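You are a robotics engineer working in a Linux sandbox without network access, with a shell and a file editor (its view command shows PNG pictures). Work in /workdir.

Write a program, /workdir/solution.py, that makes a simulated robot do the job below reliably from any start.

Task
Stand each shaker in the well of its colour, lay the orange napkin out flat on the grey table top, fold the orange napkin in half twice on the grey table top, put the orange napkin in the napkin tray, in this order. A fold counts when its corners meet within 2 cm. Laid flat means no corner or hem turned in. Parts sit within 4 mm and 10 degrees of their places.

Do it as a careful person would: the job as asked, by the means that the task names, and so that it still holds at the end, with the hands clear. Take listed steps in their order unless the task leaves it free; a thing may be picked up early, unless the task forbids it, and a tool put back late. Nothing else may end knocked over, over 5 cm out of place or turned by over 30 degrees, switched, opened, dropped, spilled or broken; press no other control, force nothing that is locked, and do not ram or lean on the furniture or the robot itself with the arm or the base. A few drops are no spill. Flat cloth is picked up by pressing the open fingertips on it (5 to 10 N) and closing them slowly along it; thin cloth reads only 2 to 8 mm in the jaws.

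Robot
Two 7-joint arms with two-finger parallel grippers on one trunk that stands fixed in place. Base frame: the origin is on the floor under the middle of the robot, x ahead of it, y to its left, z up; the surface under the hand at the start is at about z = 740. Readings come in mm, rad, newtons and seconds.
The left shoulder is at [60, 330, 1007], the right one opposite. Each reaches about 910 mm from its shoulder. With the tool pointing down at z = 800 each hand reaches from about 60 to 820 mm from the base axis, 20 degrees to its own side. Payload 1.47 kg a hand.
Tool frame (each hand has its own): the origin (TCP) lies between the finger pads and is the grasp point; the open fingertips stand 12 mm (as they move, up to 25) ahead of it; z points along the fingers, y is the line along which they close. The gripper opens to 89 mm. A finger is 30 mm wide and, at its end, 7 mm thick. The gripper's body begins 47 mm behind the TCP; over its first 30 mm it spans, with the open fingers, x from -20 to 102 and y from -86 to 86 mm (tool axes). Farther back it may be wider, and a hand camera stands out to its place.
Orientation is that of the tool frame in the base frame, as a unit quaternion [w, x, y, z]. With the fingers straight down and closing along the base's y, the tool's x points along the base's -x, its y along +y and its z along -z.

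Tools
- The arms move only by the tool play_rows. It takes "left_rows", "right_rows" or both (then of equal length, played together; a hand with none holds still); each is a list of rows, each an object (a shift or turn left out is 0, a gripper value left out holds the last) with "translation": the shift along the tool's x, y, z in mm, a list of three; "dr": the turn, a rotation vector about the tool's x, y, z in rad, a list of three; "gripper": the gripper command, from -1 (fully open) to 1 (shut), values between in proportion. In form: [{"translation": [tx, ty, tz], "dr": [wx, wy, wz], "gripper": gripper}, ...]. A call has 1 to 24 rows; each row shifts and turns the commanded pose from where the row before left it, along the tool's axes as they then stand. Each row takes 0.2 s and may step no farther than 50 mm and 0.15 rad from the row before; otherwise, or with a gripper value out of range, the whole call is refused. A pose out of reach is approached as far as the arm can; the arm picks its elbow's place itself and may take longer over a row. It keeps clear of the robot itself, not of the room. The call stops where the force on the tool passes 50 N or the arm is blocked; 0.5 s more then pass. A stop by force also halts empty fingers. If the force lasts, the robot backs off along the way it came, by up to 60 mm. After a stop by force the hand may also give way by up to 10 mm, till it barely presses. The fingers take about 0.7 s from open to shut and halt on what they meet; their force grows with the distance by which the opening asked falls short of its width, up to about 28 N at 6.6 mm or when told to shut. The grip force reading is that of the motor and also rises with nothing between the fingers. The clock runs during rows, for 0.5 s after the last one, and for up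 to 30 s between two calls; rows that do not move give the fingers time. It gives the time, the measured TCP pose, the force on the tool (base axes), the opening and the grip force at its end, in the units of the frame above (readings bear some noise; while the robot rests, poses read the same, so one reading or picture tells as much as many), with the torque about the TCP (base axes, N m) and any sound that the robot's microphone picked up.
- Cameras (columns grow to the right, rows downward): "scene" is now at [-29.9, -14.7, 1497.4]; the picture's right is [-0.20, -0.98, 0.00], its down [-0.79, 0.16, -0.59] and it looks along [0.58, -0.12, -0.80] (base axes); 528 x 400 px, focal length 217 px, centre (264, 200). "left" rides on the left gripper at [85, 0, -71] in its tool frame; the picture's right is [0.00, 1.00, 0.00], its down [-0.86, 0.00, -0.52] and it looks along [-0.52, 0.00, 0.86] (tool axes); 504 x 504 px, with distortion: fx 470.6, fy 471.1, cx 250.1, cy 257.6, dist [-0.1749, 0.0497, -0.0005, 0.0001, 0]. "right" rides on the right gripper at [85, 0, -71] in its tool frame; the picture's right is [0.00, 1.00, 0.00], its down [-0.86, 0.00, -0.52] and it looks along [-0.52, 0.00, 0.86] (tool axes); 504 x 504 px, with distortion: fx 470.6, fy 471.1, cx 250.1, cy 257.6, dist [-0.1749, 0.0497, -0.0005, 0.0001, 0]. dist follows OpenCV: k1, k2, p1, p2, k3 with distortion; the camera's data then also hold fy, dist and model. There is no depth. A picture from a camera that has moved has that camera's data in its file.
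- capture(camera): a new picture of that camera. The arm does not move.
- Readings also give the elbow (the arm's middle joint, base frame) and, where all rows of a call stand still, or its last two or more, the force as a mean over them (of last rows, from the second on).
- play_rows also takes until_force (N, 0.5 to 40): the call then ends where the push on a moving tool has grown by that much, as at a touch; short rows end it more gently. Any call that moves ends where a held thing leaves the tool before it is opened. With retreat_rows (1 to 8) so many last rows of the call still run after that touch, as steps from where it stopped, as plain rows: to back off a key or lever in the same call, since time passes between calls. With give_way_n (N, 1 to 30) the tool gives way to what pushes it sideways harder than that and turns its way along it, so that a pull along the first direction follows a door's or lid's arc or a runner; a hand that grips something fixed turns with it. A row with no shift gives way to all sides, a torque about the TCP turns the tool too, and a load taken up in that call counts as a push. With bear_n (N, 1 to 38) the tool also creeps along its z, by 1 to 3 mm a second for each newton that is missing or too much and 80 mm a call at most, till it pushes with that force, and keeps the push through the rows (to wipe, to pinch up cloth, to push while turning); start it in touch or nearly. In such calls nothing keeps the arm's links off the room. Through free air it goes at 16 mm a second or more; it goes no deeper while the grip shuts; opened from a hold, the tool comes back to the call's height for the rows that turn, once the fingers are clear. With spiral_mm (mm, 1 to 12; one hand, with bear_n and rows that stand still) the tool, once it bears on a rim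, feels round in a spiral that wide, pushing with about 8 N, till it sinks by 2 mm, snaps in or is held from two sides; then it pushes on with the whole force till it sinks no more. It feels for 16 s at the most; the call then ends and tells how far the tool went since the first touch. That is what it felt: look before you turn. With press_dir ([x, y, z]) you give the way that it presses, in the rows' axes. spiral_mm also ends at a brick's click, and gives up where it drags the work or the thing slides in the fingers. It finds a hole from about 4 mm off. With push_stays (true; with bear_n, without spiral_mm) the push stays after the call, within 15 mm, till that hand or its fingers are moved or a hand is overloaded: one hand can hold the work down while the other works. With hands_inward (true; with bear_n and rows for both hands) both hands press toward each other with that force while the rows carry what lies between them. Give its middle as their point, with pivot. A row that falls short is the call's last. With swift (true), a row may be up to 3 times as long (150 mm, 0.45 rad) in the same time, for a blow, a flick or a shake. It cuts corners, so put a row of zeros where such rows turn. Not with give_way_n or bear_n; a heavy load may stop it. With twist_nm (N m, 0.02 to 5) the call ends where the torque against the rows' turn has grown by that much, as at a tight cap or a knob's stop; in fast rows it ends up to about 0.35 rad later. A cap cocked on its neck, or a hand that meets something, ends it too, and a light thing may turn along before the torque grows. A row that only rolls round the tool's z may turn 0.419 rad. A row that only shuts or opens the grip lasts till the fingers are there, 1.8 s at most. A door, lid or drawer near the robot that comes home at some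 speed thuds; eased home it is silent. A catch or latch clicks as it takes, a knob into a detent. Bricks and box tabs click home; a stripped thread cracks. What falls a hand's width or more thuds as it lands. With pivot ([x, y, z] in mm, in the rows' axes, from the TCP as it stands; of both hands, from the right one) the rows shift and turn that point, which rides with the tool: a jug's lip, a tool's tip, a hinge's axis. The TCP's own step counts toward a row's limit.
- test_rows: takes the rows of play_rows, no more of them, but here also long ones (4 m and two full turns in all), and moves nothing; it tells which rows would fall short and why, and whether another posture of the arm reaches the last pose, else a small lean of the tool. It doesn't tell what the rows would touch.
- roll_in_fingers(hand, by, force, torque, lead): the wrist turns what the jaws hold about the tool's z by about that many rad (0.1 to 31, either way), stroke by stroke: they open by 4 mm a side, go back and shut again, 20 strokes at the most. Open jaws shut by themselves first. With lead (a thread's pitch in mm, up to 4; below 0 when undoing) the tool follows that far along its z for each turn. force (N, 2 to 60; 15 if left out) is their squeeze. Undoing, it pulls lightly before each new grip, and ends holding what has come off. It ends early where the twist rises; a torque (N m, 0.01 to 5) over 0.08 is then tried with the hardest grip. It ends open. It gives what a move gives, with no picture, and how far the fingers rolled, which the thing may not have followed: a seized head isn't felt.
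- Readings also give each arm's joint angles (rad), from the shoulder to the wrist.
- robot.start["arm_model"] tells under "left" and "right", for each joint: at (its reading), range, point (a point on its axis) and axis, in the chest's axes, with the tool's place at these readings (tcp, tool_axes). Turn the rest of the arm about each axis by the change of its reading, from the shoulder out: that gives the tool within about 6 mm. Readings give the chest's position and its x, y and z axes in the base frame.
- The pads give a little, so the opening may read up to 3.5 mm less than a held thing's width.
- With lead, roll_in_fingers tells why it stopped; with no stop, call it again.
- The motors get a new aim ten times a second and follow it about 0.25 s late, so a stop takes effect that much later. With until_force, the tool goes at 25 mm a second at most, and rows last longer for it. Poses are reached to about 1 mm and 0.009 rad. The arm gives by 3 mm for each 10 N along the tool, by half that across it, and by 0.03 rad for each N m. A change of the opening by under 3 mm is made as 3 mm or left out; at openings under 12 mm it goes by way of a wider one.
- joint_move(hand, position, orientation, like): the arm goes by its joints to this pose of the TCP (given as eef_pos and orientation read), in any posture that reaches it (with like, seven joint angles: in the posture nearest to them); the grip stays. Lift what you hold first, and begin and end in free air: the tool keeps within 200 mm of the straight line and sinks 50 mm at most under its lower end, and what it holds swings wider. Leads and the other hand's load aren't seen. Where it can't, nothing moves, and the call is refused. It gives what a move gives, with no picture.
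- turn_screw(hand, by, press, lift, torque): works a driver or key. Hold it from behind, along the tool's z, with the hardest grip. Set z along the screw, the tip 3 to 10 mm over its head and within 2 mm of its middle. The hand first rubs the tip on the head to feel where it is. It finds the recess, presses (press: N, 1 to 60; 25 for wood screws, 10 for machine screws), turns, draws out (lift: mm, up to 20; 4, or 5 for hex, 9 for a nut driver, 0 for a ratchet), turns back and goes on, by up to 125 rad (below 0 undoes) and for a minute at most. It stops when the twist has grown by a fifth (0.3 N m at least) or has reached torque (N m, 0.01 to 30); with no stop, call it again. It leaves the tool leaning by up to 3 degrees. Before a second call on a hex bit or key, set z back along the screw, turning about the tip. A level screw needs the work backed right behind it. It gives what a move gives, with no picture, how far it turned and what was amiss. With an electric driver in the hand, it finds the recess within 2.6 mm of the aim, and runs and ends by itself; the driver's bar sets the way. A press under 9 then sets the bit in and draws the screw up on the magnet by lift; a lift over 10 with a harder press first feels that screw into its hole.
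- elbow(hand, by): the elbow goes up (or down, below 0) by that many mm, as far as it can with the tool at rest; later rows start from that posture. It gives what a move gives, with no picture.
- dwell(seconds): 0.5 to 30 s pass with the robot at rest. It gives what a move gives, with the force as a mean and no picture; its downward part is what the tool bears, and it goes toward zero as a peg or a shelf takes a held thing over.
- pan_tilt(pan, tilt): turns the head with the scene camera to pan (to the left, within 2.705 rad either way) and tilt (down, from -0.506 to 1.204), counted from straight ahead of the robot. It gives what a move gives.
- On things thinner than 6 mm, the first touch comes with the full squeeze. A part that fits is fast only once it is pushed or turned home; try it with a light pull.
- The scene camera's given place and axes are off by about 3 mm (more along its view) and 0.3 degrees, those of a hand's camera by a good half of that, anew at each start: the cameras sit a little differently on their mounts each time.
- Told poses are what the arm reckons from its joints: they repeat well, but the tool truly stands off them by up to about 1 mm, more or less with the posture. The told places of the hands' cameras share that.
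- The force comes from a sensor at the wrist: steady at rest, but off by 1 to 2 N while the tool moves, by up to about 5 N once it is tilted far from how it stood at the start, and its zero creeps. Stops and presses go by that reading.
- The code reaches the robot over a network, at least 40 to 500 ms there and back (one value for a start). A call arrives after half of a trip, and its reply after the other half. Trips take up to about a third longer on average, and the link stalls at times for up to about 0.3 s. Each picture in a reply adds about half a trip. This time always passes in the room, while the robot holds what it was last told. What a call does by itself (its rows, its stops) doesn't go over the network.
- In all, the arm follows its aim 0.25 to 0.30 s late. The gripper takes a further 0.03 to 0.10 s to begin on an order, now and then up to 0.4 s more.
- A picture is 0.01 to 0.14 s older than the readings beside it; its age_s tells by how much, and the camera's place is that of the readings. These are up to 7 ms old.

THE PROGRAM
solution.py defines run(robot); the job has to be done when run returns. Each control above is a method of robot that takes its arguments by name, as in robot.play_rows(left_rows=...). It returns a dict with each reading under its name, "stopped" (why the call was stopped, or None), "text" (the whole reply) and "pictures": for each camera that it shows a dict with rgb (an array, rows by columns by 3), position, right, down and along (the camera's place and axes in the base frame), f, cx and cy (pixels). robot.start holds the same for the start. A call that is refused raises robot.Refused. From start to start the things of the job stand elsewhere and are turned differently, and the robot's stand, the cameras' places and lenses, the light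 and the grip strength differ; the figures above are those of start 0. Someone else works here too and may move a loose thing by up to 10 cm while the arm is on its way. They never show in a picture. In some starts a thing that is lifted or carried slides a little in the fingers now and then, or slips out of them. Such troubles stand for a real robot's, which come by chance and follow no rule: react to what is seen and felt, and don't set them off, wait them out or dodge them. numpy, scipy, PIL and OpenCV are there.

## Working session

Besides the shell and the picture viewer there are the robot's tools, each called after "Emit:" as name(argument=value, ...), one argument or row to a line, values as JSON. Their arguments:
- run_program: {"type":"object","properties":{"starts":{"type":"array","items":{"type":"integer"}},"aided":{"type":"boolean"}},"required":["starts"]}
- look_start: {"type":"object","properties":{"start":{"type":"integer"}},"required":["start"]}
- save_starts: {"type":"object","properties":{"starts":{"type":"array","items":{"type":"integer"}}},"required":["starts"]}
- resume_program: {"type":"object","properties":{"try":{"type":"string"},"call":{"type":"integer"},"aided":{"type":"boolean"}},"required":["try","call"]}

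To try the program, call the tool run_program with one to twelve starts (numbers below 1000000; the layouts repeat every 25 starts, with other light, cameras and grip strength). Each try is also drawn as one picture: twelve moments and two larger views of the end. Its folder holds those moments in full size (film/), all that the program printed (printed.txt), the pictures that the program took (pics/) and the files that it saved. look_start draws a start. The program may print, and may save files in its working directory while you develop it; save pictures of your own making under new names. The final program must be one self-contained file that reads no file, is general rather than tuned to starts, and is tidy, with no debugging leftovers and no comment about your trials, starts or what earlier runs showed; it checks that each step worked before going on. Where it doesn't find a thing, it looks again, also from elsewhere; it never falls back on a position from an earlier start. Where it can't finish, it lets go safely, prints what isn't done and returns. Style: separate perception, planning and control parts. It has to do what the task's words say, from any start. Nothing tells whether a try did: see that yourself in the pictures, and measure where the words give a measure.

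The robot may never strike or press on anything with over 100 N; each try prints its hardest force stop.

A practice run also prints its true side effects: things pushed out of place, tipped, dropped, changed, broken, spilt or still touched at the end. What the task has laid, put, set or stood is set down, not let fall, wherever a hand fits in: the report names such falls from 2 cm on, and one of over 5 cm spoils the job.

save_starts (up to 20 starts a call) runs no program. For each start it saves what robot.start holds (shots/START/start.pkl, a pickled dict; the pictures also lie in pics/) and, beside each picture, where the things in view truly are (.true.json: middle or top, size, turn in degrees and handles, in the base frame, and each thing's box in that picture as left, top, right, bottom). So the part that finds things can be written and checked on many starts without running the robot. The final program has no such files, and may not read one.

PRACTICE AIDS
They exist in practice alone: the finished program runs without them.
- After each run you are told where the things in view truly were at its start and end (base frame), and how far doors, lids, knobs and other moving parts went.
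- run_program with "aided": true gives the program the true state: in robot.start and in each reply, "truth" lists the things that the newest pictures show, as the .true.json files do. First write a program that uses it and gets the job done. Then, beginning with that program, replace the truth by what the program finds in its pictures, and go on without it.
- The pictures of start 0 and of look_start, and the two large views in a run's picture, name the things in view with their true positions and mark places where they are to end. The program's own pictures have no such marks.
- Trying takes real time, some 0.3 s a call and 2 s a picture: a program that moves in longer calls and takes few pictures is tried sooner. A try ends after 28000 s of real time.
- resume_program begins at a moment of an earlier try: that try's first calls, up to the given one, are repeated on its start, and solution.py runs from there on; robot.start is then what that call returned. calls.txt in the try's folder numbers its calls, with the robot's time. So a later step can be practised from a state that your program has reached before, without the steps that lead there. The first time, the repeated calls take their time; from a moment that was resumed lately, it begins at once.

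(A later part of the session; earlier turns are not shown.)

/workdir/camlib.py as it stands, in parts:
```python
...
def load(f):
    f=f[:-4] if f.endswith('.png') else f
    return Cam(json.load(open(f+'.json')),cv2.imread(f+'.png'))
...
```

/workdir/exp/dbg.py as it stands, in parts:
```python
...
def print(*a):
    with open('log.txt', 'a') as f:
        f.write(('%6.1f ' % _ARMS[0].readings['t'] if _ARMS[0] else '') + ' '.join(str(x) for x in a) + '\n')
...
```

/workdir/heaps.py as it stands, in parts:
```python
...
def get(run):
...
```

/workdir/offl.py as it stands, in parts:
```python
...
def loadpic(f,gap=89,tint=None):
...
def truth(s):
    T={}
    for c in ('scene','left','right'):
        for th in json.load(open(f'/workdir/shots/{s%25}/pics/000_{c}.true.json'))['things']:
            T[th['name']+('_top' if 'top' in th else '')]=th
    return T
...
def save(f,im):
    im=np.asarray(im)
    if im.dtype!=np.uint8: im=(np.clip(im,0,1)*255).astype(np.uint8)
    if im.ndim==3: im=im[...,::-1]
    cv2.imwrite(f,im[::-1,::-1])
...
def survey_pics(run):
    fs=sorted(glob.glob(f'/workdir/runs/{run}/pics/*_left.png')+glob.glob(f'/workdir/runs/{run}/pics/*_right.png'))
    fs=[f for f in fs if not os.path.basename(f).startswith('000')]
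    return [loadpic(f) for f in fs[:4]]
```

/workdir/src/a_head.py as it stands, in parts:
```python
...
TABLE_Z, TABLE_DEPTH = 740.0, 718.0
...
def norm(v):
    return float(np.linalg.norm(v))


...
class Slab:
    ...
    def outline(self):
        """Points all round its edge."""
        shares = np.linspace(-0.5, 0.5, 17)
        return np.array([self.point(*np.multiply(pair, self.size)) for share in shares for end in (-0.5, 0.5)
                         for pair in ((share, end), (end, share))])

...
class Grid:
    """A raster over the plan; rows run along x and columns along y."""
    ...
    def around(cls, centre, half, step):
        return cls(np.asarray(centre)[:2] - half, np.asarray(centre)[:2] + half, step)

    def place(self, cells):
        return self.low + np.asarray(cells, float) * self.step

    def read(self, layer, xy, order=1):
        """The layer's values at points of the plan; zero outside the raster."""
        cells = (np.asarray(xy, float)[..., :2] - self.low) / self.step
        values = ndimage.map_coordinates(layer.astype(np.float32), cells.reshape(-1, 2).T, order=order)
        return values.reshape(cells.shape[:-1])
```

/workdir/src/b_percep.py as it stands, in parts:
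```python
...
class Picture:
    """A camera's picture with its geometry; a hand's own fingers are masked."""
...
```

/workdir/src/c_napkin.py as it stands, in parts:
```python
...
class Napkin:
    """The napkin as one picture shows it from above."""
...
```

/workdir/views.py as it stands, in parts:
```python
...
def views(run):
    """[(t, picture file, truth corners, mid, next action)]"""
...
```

View /workdir/m0.png

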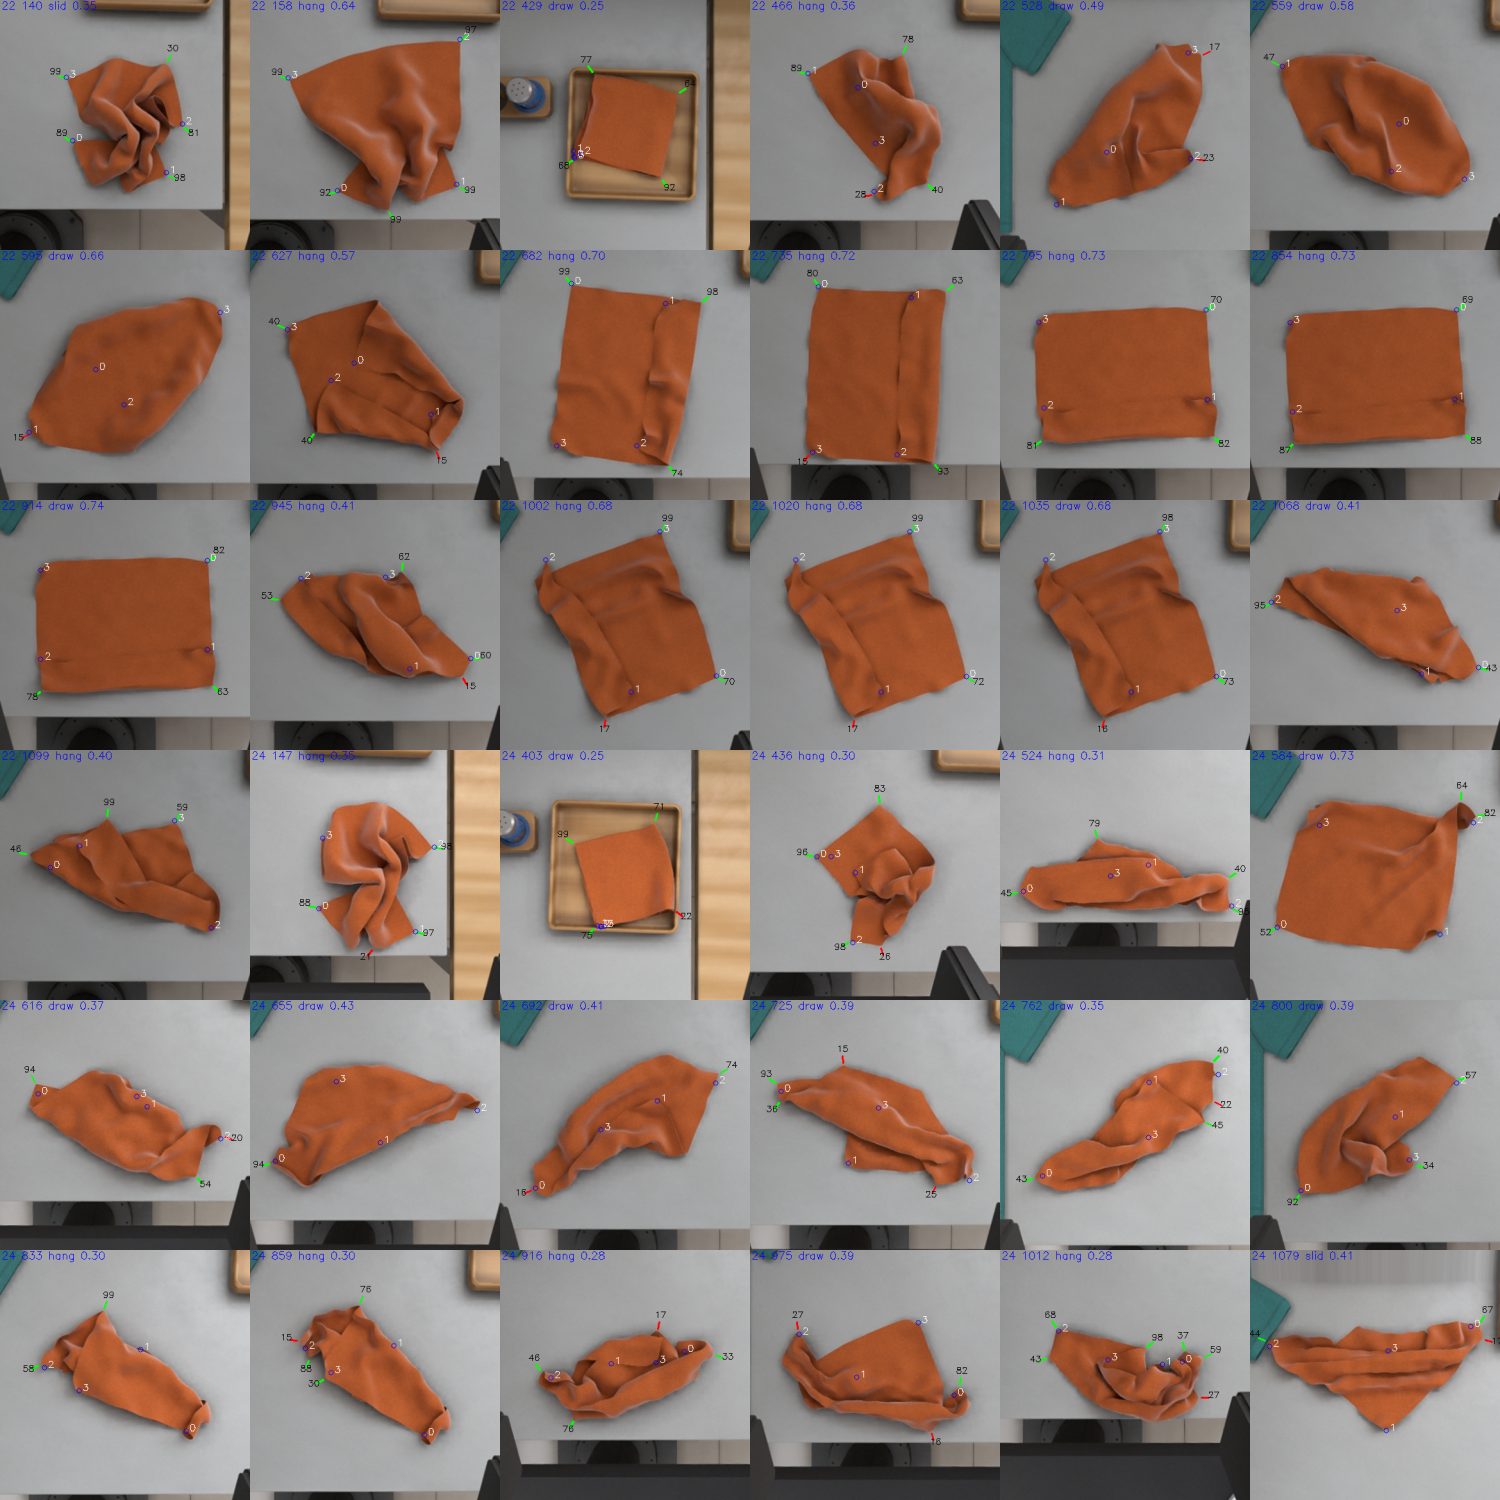

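```bash
cd /workdir && cat > t30.py <<'E'
import re,glob,numpy as np
for run in sorted(glob.glob('runs/057*')+glob.glob('runs/064*')):
    L=open(run+'/log.txt').read().split('\n'); T=None; out=[]; pend=False
    for l in L:
        if 'TRUTH  [' in l: T=np.array(eval(re.search(r'\[\[.*?\]\]',l).group(0)),float)
        if 'png area' in l and 'c.png' not in l: area=float(re.search(r'area ([\d.]+)',l).group(1))
        if '> take_corner' in l: pend=True
        elif ' > ' in l: pend=False
        m=re.search(r"rub \('.', \(([\d.]+), 0.0\), array\(\[(.*?)\]\), ([\d.]+)",l)
        if pend and m and T is not None:
            p=np.array(m.group(2).split(','),float); d=np.sort(np.linalg.norm(T[:,:2]-p[:2],axis=1))[0]
            out.append('%d:%s(%d)'%(d,m.group(3),area*10))
    print(run[5:],' '.join(out))
E
python3 t30.py
```

```text
057_start10 41:1.7(4) 16:2.0(4) 35:1.7(9) 37:1.7(5) 16:7.2(5) 37:0.0(9) 50:1.7(9) 25:2.0(9)
057_start12 38:1.5(3) 39:1.5(4) 46:2.0(3) 41:2.0(3) 18:6.8(3) 37:1.5(7) 37:6.5(3) 21:1.5(3) 27:2.4(3) 86:2.0(2) 31:2.0(2) 52:2.0(6) 24:2.0(5) 10:2.4(6) 48:2.0(5) 57:8.3(3) 18:2.0(3) 7:1.5(3) 41:1.5(9) 40:1.5(4)
057_start13 42:1.6(3) 17:2.0(3) 39:2.0(8) 19:2.0(8) 38:2.0(9) 18:1.6(9) 39:2.0(8) 23:2.0(8)
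057_start14 42:1.6(3) 14:1.6(3) 43:1.6(9) 23:1.9(9) 43:1.6(9) 19:1.9(9) 41:1.6(9) 16:1.9(4) 31:2.4(3) 26:1.9(2) 19:1.6(2)
057_start16 43:1.9(3) 17:1.9(3)
057_start21 39:6.4(3) 11:1.6(3)
057_start22 38:6.7(3) 36:1.6(3) 11:2.4(3) 41:7.7(6) 26:1.9(6) 39:1.6(6) 37:1.9(4) 83:1.9(4) 40:1.6(6) 36:6.1(6) 26:1.9(7) 17:1.6(7) 37:1.6(9) 14:1.9(9) 40:1.6(9) 29:5.1(3) 17:1.6(3)
057_start9 38:1.7(3) 17:0.7(3) 34:5.3(3) 36:1.7(6) 10:1.7(6) 37:1.9(9) 21:1.7(9) 39:1.9(9) 23:5.3(9) 36:1.7(9) 36:1.7(4) 41:1.7(4)
064_start0 41:1.6(4) 15:0.0(4) 18:2.0(4)
064_start12 
064_start13 42:1.6(3) 23:1.6(3)
064_start14 43:1.6(3) 13:1.6(3)
064_start17 37:1.4(3) 15:0.0(3) 34:2.2(3) 34:2.2(6) 15:1.4(6)
064_start22 39:1.6(6) 17:1.6(6) 97:1.9(2) 39:1.9(3) 73:2.4(3) 24:2.4(4) 34:1.9(5) 38:1.9(6) 38:1.9(5) 66:4.0(5) 37:1.6(7) 38:1.6(7) 38:1.9(7) 40:1.9(7) 36:2.4(7) 43:6.1(7) 37:2.4(7) 40:6.4(7) 38:1.6(7) 37:2.4(4) 28:5.1(4) 40:1.6(6) 38:1.6(4) 7:2.9(3) 33:5.6(3)
064_start24 41:1.6(3) 18:2.4(3) 102:1.9(2) 18:1.6(3) 11:1.2(3) 15:1.9(3) 23:1.9(3) 22:1.6(3) 44:2.9(7) 26:7.2(3) 34:1.9(4) 30:1.9(4) 32:1.9(3) 34:1.9(3) 34:1.9(3) 71:2.4(3) 25:2.9(3) 62:12.4(3) 66:3.1(2) 30:2.4(2) 27:3.6(3) 40:1.9(2) 21:7.6(2) 39:1.9(7) 9:6.8(7) 64:1.6(8) 38:1.6(3) 12:10.8(3)
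064_start9 38:1.7(3) 16:1.2(3) 38:4.1(3) 37:1.7(6) 16:1.7(6) 44:1.9(4) 26:1.9(6) 11:7.9(6) 39:1.7(7) 16:1.9(7) 49:6.0(2) 42:2.9(3) 23:3.1(4) 29:2.4(3) 82:1.7(3) 5:4.8(6) 88:2.4(3) 40:4.1(3) 27:2.4(4) 16:5.5(4) 57:1.9(8) 43:1.9(4) 29:1.9(3) 35:1.9(3)
```

```bash
cd /workdir && cat > mkset.py <<'E'
from views import *
import heaps
S=[]
for run in heaps.RUNS:
    w,n=heaps.get(run); T=truth(int(run.split('start')[1])).get('orange napkin')
    pics=survey_pics(run); p=min(pics,key=lambda p:norm(p.place[:2]-w.napkin))
    if T: S.append((run+' init',p.__dict__,w.napkin,np.array(T['own_corners'],float),'init'))
for run in sorted(glob.glob('runs/057*')+glob.glob('runs/064*')):
    run=run[5:]; last=None
    for v in views(run):
        if v[4] in('hang_and_lay','draw_out','slide_napkin') and v[5]<0.93 and (last is None or np.abs(last-v[2]).max()>8):
            S.append(('%s %d'%(run[:3]+'_'+run[9:],v[0]),loadpic(v[1]).__dict__,v[3],v[2],v[4])); last=v[2]
pickle.dump(S,open('/tmp/set.pkl','wb')); print(len(S))
E
time python3 mkset.py 2>&1 | tail -5
cat > t31.py <<'E'
from views import *
S=pickle.load(open('/tmp/set.pkl','rb'))
def mk(s):
    p=Picture.__new__(Picture); p.__dict__=s[1]; return Napkin(p,Grid.around(s[2],290,1.0),TABLE_Z+1.5)
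def shading(self):
    grey = np.log(self.colours[..., 0] + 0.02)
    weight = ndimage.binary_erosion(self.mask, iterations=2).astype(np.float32)
    fine, coarse = (cv2.GaussianBlur(grey * weight, (0, 0), sigma) / (cv2.GaussianBlur(weight, (0, 0), sigma) + 1e-6) for sigma in (1.0, 5.0))
    return np.abs(fine-coarse), ndimage.binary_erosion(self.mask, iterations=5)
def opening(points,k):
    before, after = np.roll(points, k, 0) - points, np.roll(points, -k, 0) - points
    return (np.arctan2(before[:, 1], before[:, 0]) - np.arctan2(after[:, 1], after[:, 0])) % (2 * math.pi)
if __name__=='__main__':
    R=[]
    for s in S:
        n=mk(s); sh,ins=shading(n); op=opening(n.outline,45)
        idx=[(c.along,c.quality,c.bared) for c in n.corners]
        for i in np.flatnonzero((op==ndimage.minimum_filter1d(op,61,mode='wrap'))&(op<math.radians(130))):
            if all(norm(n.outline[i]-c.tip)>18 for c in n.corners): idx.append((i,0.,0.))
        for i,q,b in idx:
            p=n.outline[i]; d=np.linalg.norm(n.grid.xy-p,axis=-1)
            cl=[float((sh[ins&(d<r)]>0.04).mean()) if (ins&(d<r)).any() else 1 for r in (35,55,80)]
            R.append((np.linalg.norm(s[3][:,:2]-p,axis=1).min(),s[4]=='init',n.spread,q,b,op[i],norm(p-n.centre),*cl))
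    R=np.array(R); np.save('/tmp/R.npy',R)
    from scipy.optimize import minimize
    y=R[:,0]<25; print(len(R),y.sum())
    def fit(cols,name):
        X=np.column_stack([np.ones(len(R))]+cols)
        f=lambda w: np.logaddexp(0,-(2*y-1)*(X@w)).mean()+1e-4*w@w
        r=minimize(f,np.zeros(X.shape[1])); p=X@r.x
        print(name,'loss %.3f'%r.fun,'err',((p>0)!=y).sum(),np.round(r.x,2).tolist())
    q,b,op,rad,c1,c2,c3,sp=R[:,3],R[:,4]/60,R[:,5],R[:,6]/100,R[:,7],R[:,8],R[:,9],R[:,2]
    fit([q],'q');fit([q,b],'q b');fit([q,rad],'q rad');fit([q,rad,sp],'q rad sp');fit([q,rad,c1],'c1');fit([q,rad,c2],'c2');fit([q,rad,c3],'c3');fit([q,rad,op],'op')
    fit([q,rad,c2,op],'q rad c2 op');fit([q,rad,c2,op,b],'+b');fit([q,rad,c2,op,b,sp],'+sp');fit([q*q,rad,np.sqrt(c2),op,sp],'sq');fit([q**3,np.maximum(rad-1.2,0),np.sqrt(c2),op,sp],'sq2')
E
time python3 t31.py
```

```text
119
636 354
q loss 0.577 err 183 [-0.89, 2.6]
q b loss 0.575 err 184 [-0.68, 2.96, -0.68]
q rad loss 0.562 err 175 [-2.49, 2.57, 1.29]
q rad sp loss 0.562 err 173 [-2.51, 2.57, 1.2, 0.28]
c1 loss 0.562 err 174 [-2.38, 2.54, 1.26, -0.24]
c2 loss 0.562 err 175 [-2.39, 2.56, 1.25, -0.19]
c3 loss 0.562 err 176 [-2.6, 2.57, 1.33, 0.23]
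op loss 0.533 err 165 [1.68, 1.89, 0.58, -1.56]
q rad c2 op loss 0.532 err 164 [1.92, 1.87, 0.49, -0.42, -1.58]
+b loss 0.527 err 155 [2.06, 2.4, 0.68, -0.55, -1.59, -1.03]
+sp loss 0.524 err 143 [2.3, 2.35, 0.09, -0.3, -1.78, -1.02, 1.8]
sq loss 0.519 err 144 [2.11, 2.07, 0.08, -0.36, -1.69, 1.62]
sq2 loss 0.512 err 141 [1.97, 2.34, 1.78, -0.23, -1.45, 0.49]
real	0m55.873s
user	0m52.293s
sys	0m3.600s

real	0m24.389s
user	0m23.533s
sys	0m1.787s
```

```bash
cd /workdir && cat > t32.py <<'E'
from t31 import *
from scipy.optimize import minimize
R=[]
for si,s in enumerate(S):
    n=mk(s); op=opening(n.outline,45); N=len(n.outline)
    idx=[(c.along,c.quality,c.bared) for c in n.corners]
    for i in np.flatnonzero((op==ndimage.minimum_filter1d(op,61,mode='wrap'))&(op<math.radians(130))):
        if all(norm(n.outline[i]-c.tip)>18 for c in n.corners): idx.append((i,0.,0.))
    C=[]
    for i,q,b in idx:
        p=n.outline[i]; d=np.linalg.norm(s[3][:,:2]-p,axis=1)
        odds=2.0+2.4*q**3+1.9*max(norm(p-n.centre)-120,0)/100-1.4*op[i]
        C.append((i,odds,int(d.argmin()) if d.min()<28 else None,p,q,b))
    for a,b in permutations(C,2):
        hem=(b[0]-a[0])%N/273; dist=norm(a[3]-b[3])
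        if dist<100 or hem>1.8: continue
        lab=0 if a[2] is None or b[2] is None or a[2]==b[2] else 2 if (a[2]-b[2])%4==2 else 1
        btw=sum(1/(1+np.exp(-c[1])) for c in C if 0<(c[0]-a[0])%N<hem*273 and min(norm(c[3]-a[3]),norm(c[3]-b[3]))>35)
        R.append((si,lab,s[4]=='init',n.spread,dist,hem,btw,np.logaddexp(0,-a[1])+np.logaddexp(0,-b[1])))
R=np.array(R); np.save('/tmp/P.npy',R)
for name,m in (('init',R[:,2]>0),('heap',(R[:,2]==0)&(R[:,3]<0.6)),('open',R[:,3]>=0.6)):
    print(name)
    g=R[m&(R[:,7]<0.9)]
    for col,bins in ((4,[100,140,180,220,250,280,300,400]),(5,[0,.6,.75,.9,1.05,1.2,1.4,1.8]),(6,[-1,.1,.4,.7,5])):
        print('  ',' '.join('%g:%s'%(hi,np.bincount(g[(g[:,col]>lo)&(g[:,col]<=hi),1].astype(int),minlength=3).tolist()) for lo,hi in zip(bins,bins[1:])).replace(', ',','))
    g=R[m&(R[:,5]<1.25)&(R[:,4]<285)]; bins=[0,.3,.5,.7,.9,1.2,1.6,9]
    print('  ',' '.join('%g:%s'%(hi,np.bincount(g[(g[:,7]>lo)&(g[:,7]<=hi),1].astype(int),minlength=3).tolist()) for lo,hi in zip(bins,bins[1:])).replace(', ',','))
E
python3 t32.py
```

```text
init
   140:[5,12,0] 180:[4,28,2] 220:[5,9,32] 250:[3,1,14] 280:[0,0,2] 300:[0,0,0] 400:[0,0,0]
   0.6:[2,9,0] 0.75:[2,25,0] 0.9:[1,9,0] 1.05:[3,5,0] 1.2:[2,0,5] 1.4:[2,0,17] 1.8:[5,2,28]
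   0.1:[4,32,0] 0.4:[2,9,3] 0.7:[0,6,6] 5:[11,3,41]
   0.3:[2,22,3] 0.5:[0,19,4] 0.7:[0,4,0] 0.9:[9,3,0] 1.2:[15,7,3] 1.6:[33,7,4] 9:[78,18,5]
heap
   140:[21,11,0] 180:[4,20,7] 220:[9,15,36] 250:[14,4,10] 280:[11,0,7] 300:[6,0,8] 400:[16,0,46]
   0.6:[16,7,0] 0.75:[3,17,1] 0.9:[0,13,0] 1.05:[12,8,1] 1.2:[7,1,9] 1.4:[13,0,31] 1.8:[30,4,72]
   0.1:[27,33,12] 0.4:[7,4,25] 0.7:[15,4,22] 5:[32,9,55]
   0.3:[5,19,4] 0.5:[10,15,3] 0.7:[11,5,4] 0.9:[14,7,3] 1.2:[56,11,3] 1.6:[96,21,4] 9:[242,32,5]
open
   140:[1,0,0] 180:[2,1,0] 220:[11,5,0] 250:[0,15,0] 280:[9,17,0] 300:[4,1,2] 400:[26,0,19]
   0.6:[1,0,0] 0.75:[10,2,0] 0.9:[3,11,0] 1.05:[8,24,0] 1.2:[1,2,0] 1.4:[0,0,2] 1.8:[30,0,19]
   0.1:[21,37,4] 0.4:[4,1,2] 0.7:[4,0,5] 5:[24,1,10]
   0.3:[7,10,0] 0.5:[6,9,0] 0.7:[5,11,0] 0.9:[5,8,0] 1.2:[11,9,0] 1.6:[13,7,0] 9:[24,0,0]
```

```bash
cd /workdir && cat t22.py; python3 - <<'E'
from offl import *
for s in range(25):
    T=truth(s)
    f=lambda k:(np.array(T[k]['middle'][:2]).astype(int).tolist(), int(T[k].get('turn_deg',T[k].get('turn',0)))) if k in T else None
    print(s,f('cruet stand'),f('napkin tray'),f('orange napkin')[0] if 'orange napkin' in T else None, end=' | ')
    if s%2: print()
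E
```

```text
from heaps import *
ims=[]
for run in RUNS:
    w,n=get(run); s=int(run.split('start')[1]); a=w.work_area
    q=Quad(np.array([a.point(*p) for p in 136.5*np.array([(-1,1),(-1,-1),(1,-1),(1,1)])]))
    costs=[]
    for k in range(4):
        o=q.diagonal(k); c=best_pinch(w,q.corners[k]-22*o,o); costs.append(round(c[0],1))
    print(s,a.centre,round(a.yaw,2),'stand',w.stand.centre,round(w.stand.yaw,2),'tray',w.tray.centre,'heap',n.centre,costs)
    g=SURVEY_GRID; im=np.dstack([(w.bare>0)*160+40]*3).astype(np.uint8)
    P=lambda p: tuple(int(v) for v in ((np.array(p)-g.low)/2)[::-1])
    cv2.polylines(im,[np.array([P(c) for c in q.corners])],True,(0,0,255),2)
    cv2.polylines(im,[np.array([P(c) for c in n.outline[::5]])],True,(0,128,255),1)
    im=im[20:380,60:600][::-1,::-1].copy(); im=cv2.resize(im,None,fx=.55,fy=.55,interpolation=cv2.INTER_AREA); cv2.putText(im,str(s),(5,20),0,.7,(255,0,0),2); ims.append(im)
while len(ims)%5: ims.append(ims[0]*0)
cv2.imwrite('m0.png',np.vstack([np.hstack(ims[i:i+5]) for i in range(0,len(ims),5)]))Traceback (most recent call last):
  File "<stdin>", line 5, in <module>
  File "<stdin>", line 4, in <lambda>
KeyError: 'middle'
```

```bash
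cd /workdir && python3 - <<'E'
from offl import *
print(truth(0)['cruet stand'])
for s in range(25):
    T=truth(s)
    def f(k):
        if k not in T: return None
        t=T[k]; p=next(v for kk,v in t.items() if kk in('center','centre','middle','pos','position')); a=next((v for kk,v in t.items() if 'turn' in kk or 'yaw' in kk),0)
        return (int(p[0]),int(p[1]),int(a))
    print(s,f('cruet stand'),f('napkin tray'),f('orange napkin'), end=' | ')
    if s%2: print()
E
```

```text
{'name': 'cruet stand', 'centre': [794.0, -65.0, 751.0], 'size': [288.0, 60.0, 22.0], 'yaw': -49.0, 'tilt': 0, 'foot_top_z': [740.0, 762.0], 'box': [312, 362, 517, 489]}
0 (794, -65, -49) (590, -370, -90) (325, -372, 0) | 1 (817, -14, 105) (598, -348, -93) (370, -376, 0) | 
2 (673, -102, -91) (590, -370, -90) (344, -351, 0) | 3 (685, -105, -90) (605, -369, -93) (359, -329, 0) | 
4 (767, -34, -141) (590, -370, -90) (334, -374, 0) | 5 (729, -102, -72) (590, -370, -90) (377, -344, 0) | 
6 (757, 0, -81) (590, -370, -90) (372, -375, 0) | 7 (785, -49, -111) (613, -339, -93) (341, -363, 0) | 
8 (731, -108, -89) (640, -370, -90) (414, -328, 0) | 9 (649, -193, -6) (630, -361, -88) (382, -374, 0) | 
10 (685, -105, -90) (590, -370, -90) (366, -367, 0) | 11 (687, -94, -92) (590, -370, -90) (352, -380, 0) | 
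12 (672, -203, -88) (610, -473, -88) (350, -409, 0) | 13 (666, -106, -89) (590, -370, -90) (321, -336, 0) | 
14 (792, -182, 81) (590, -370, -90) (339, -382, 0) | 15 (798, -27, -78) (698, -356, -100) (352, -369, 0) | 
16 (688, -75, -90) (590, -370, -90) (329, -333, 0) | 17 (812, -68, 112) (642, -341, -93) (354, -374, 0) | 
18 (876, 117, 45) (690, -170, -90) (463, -144, 0) | 19 (747, -105, -113) (590, -370, -90) (357, -342, 0) | 
20 (695, -110, -88) (590, -370, -90) (366, -341, 0) | 21 (769, -183, 103) (590, -370, -90) (356, -336, 0) | 
22 (735, -155, -90) (679, -423, -92) (398, -393, 0) | 23 (867, 118, -35) (711, -220, -92) (458, -216, 0) | 
24 (685, -105, -90) (630, -370, -92) (344, -369, 0) | 
```

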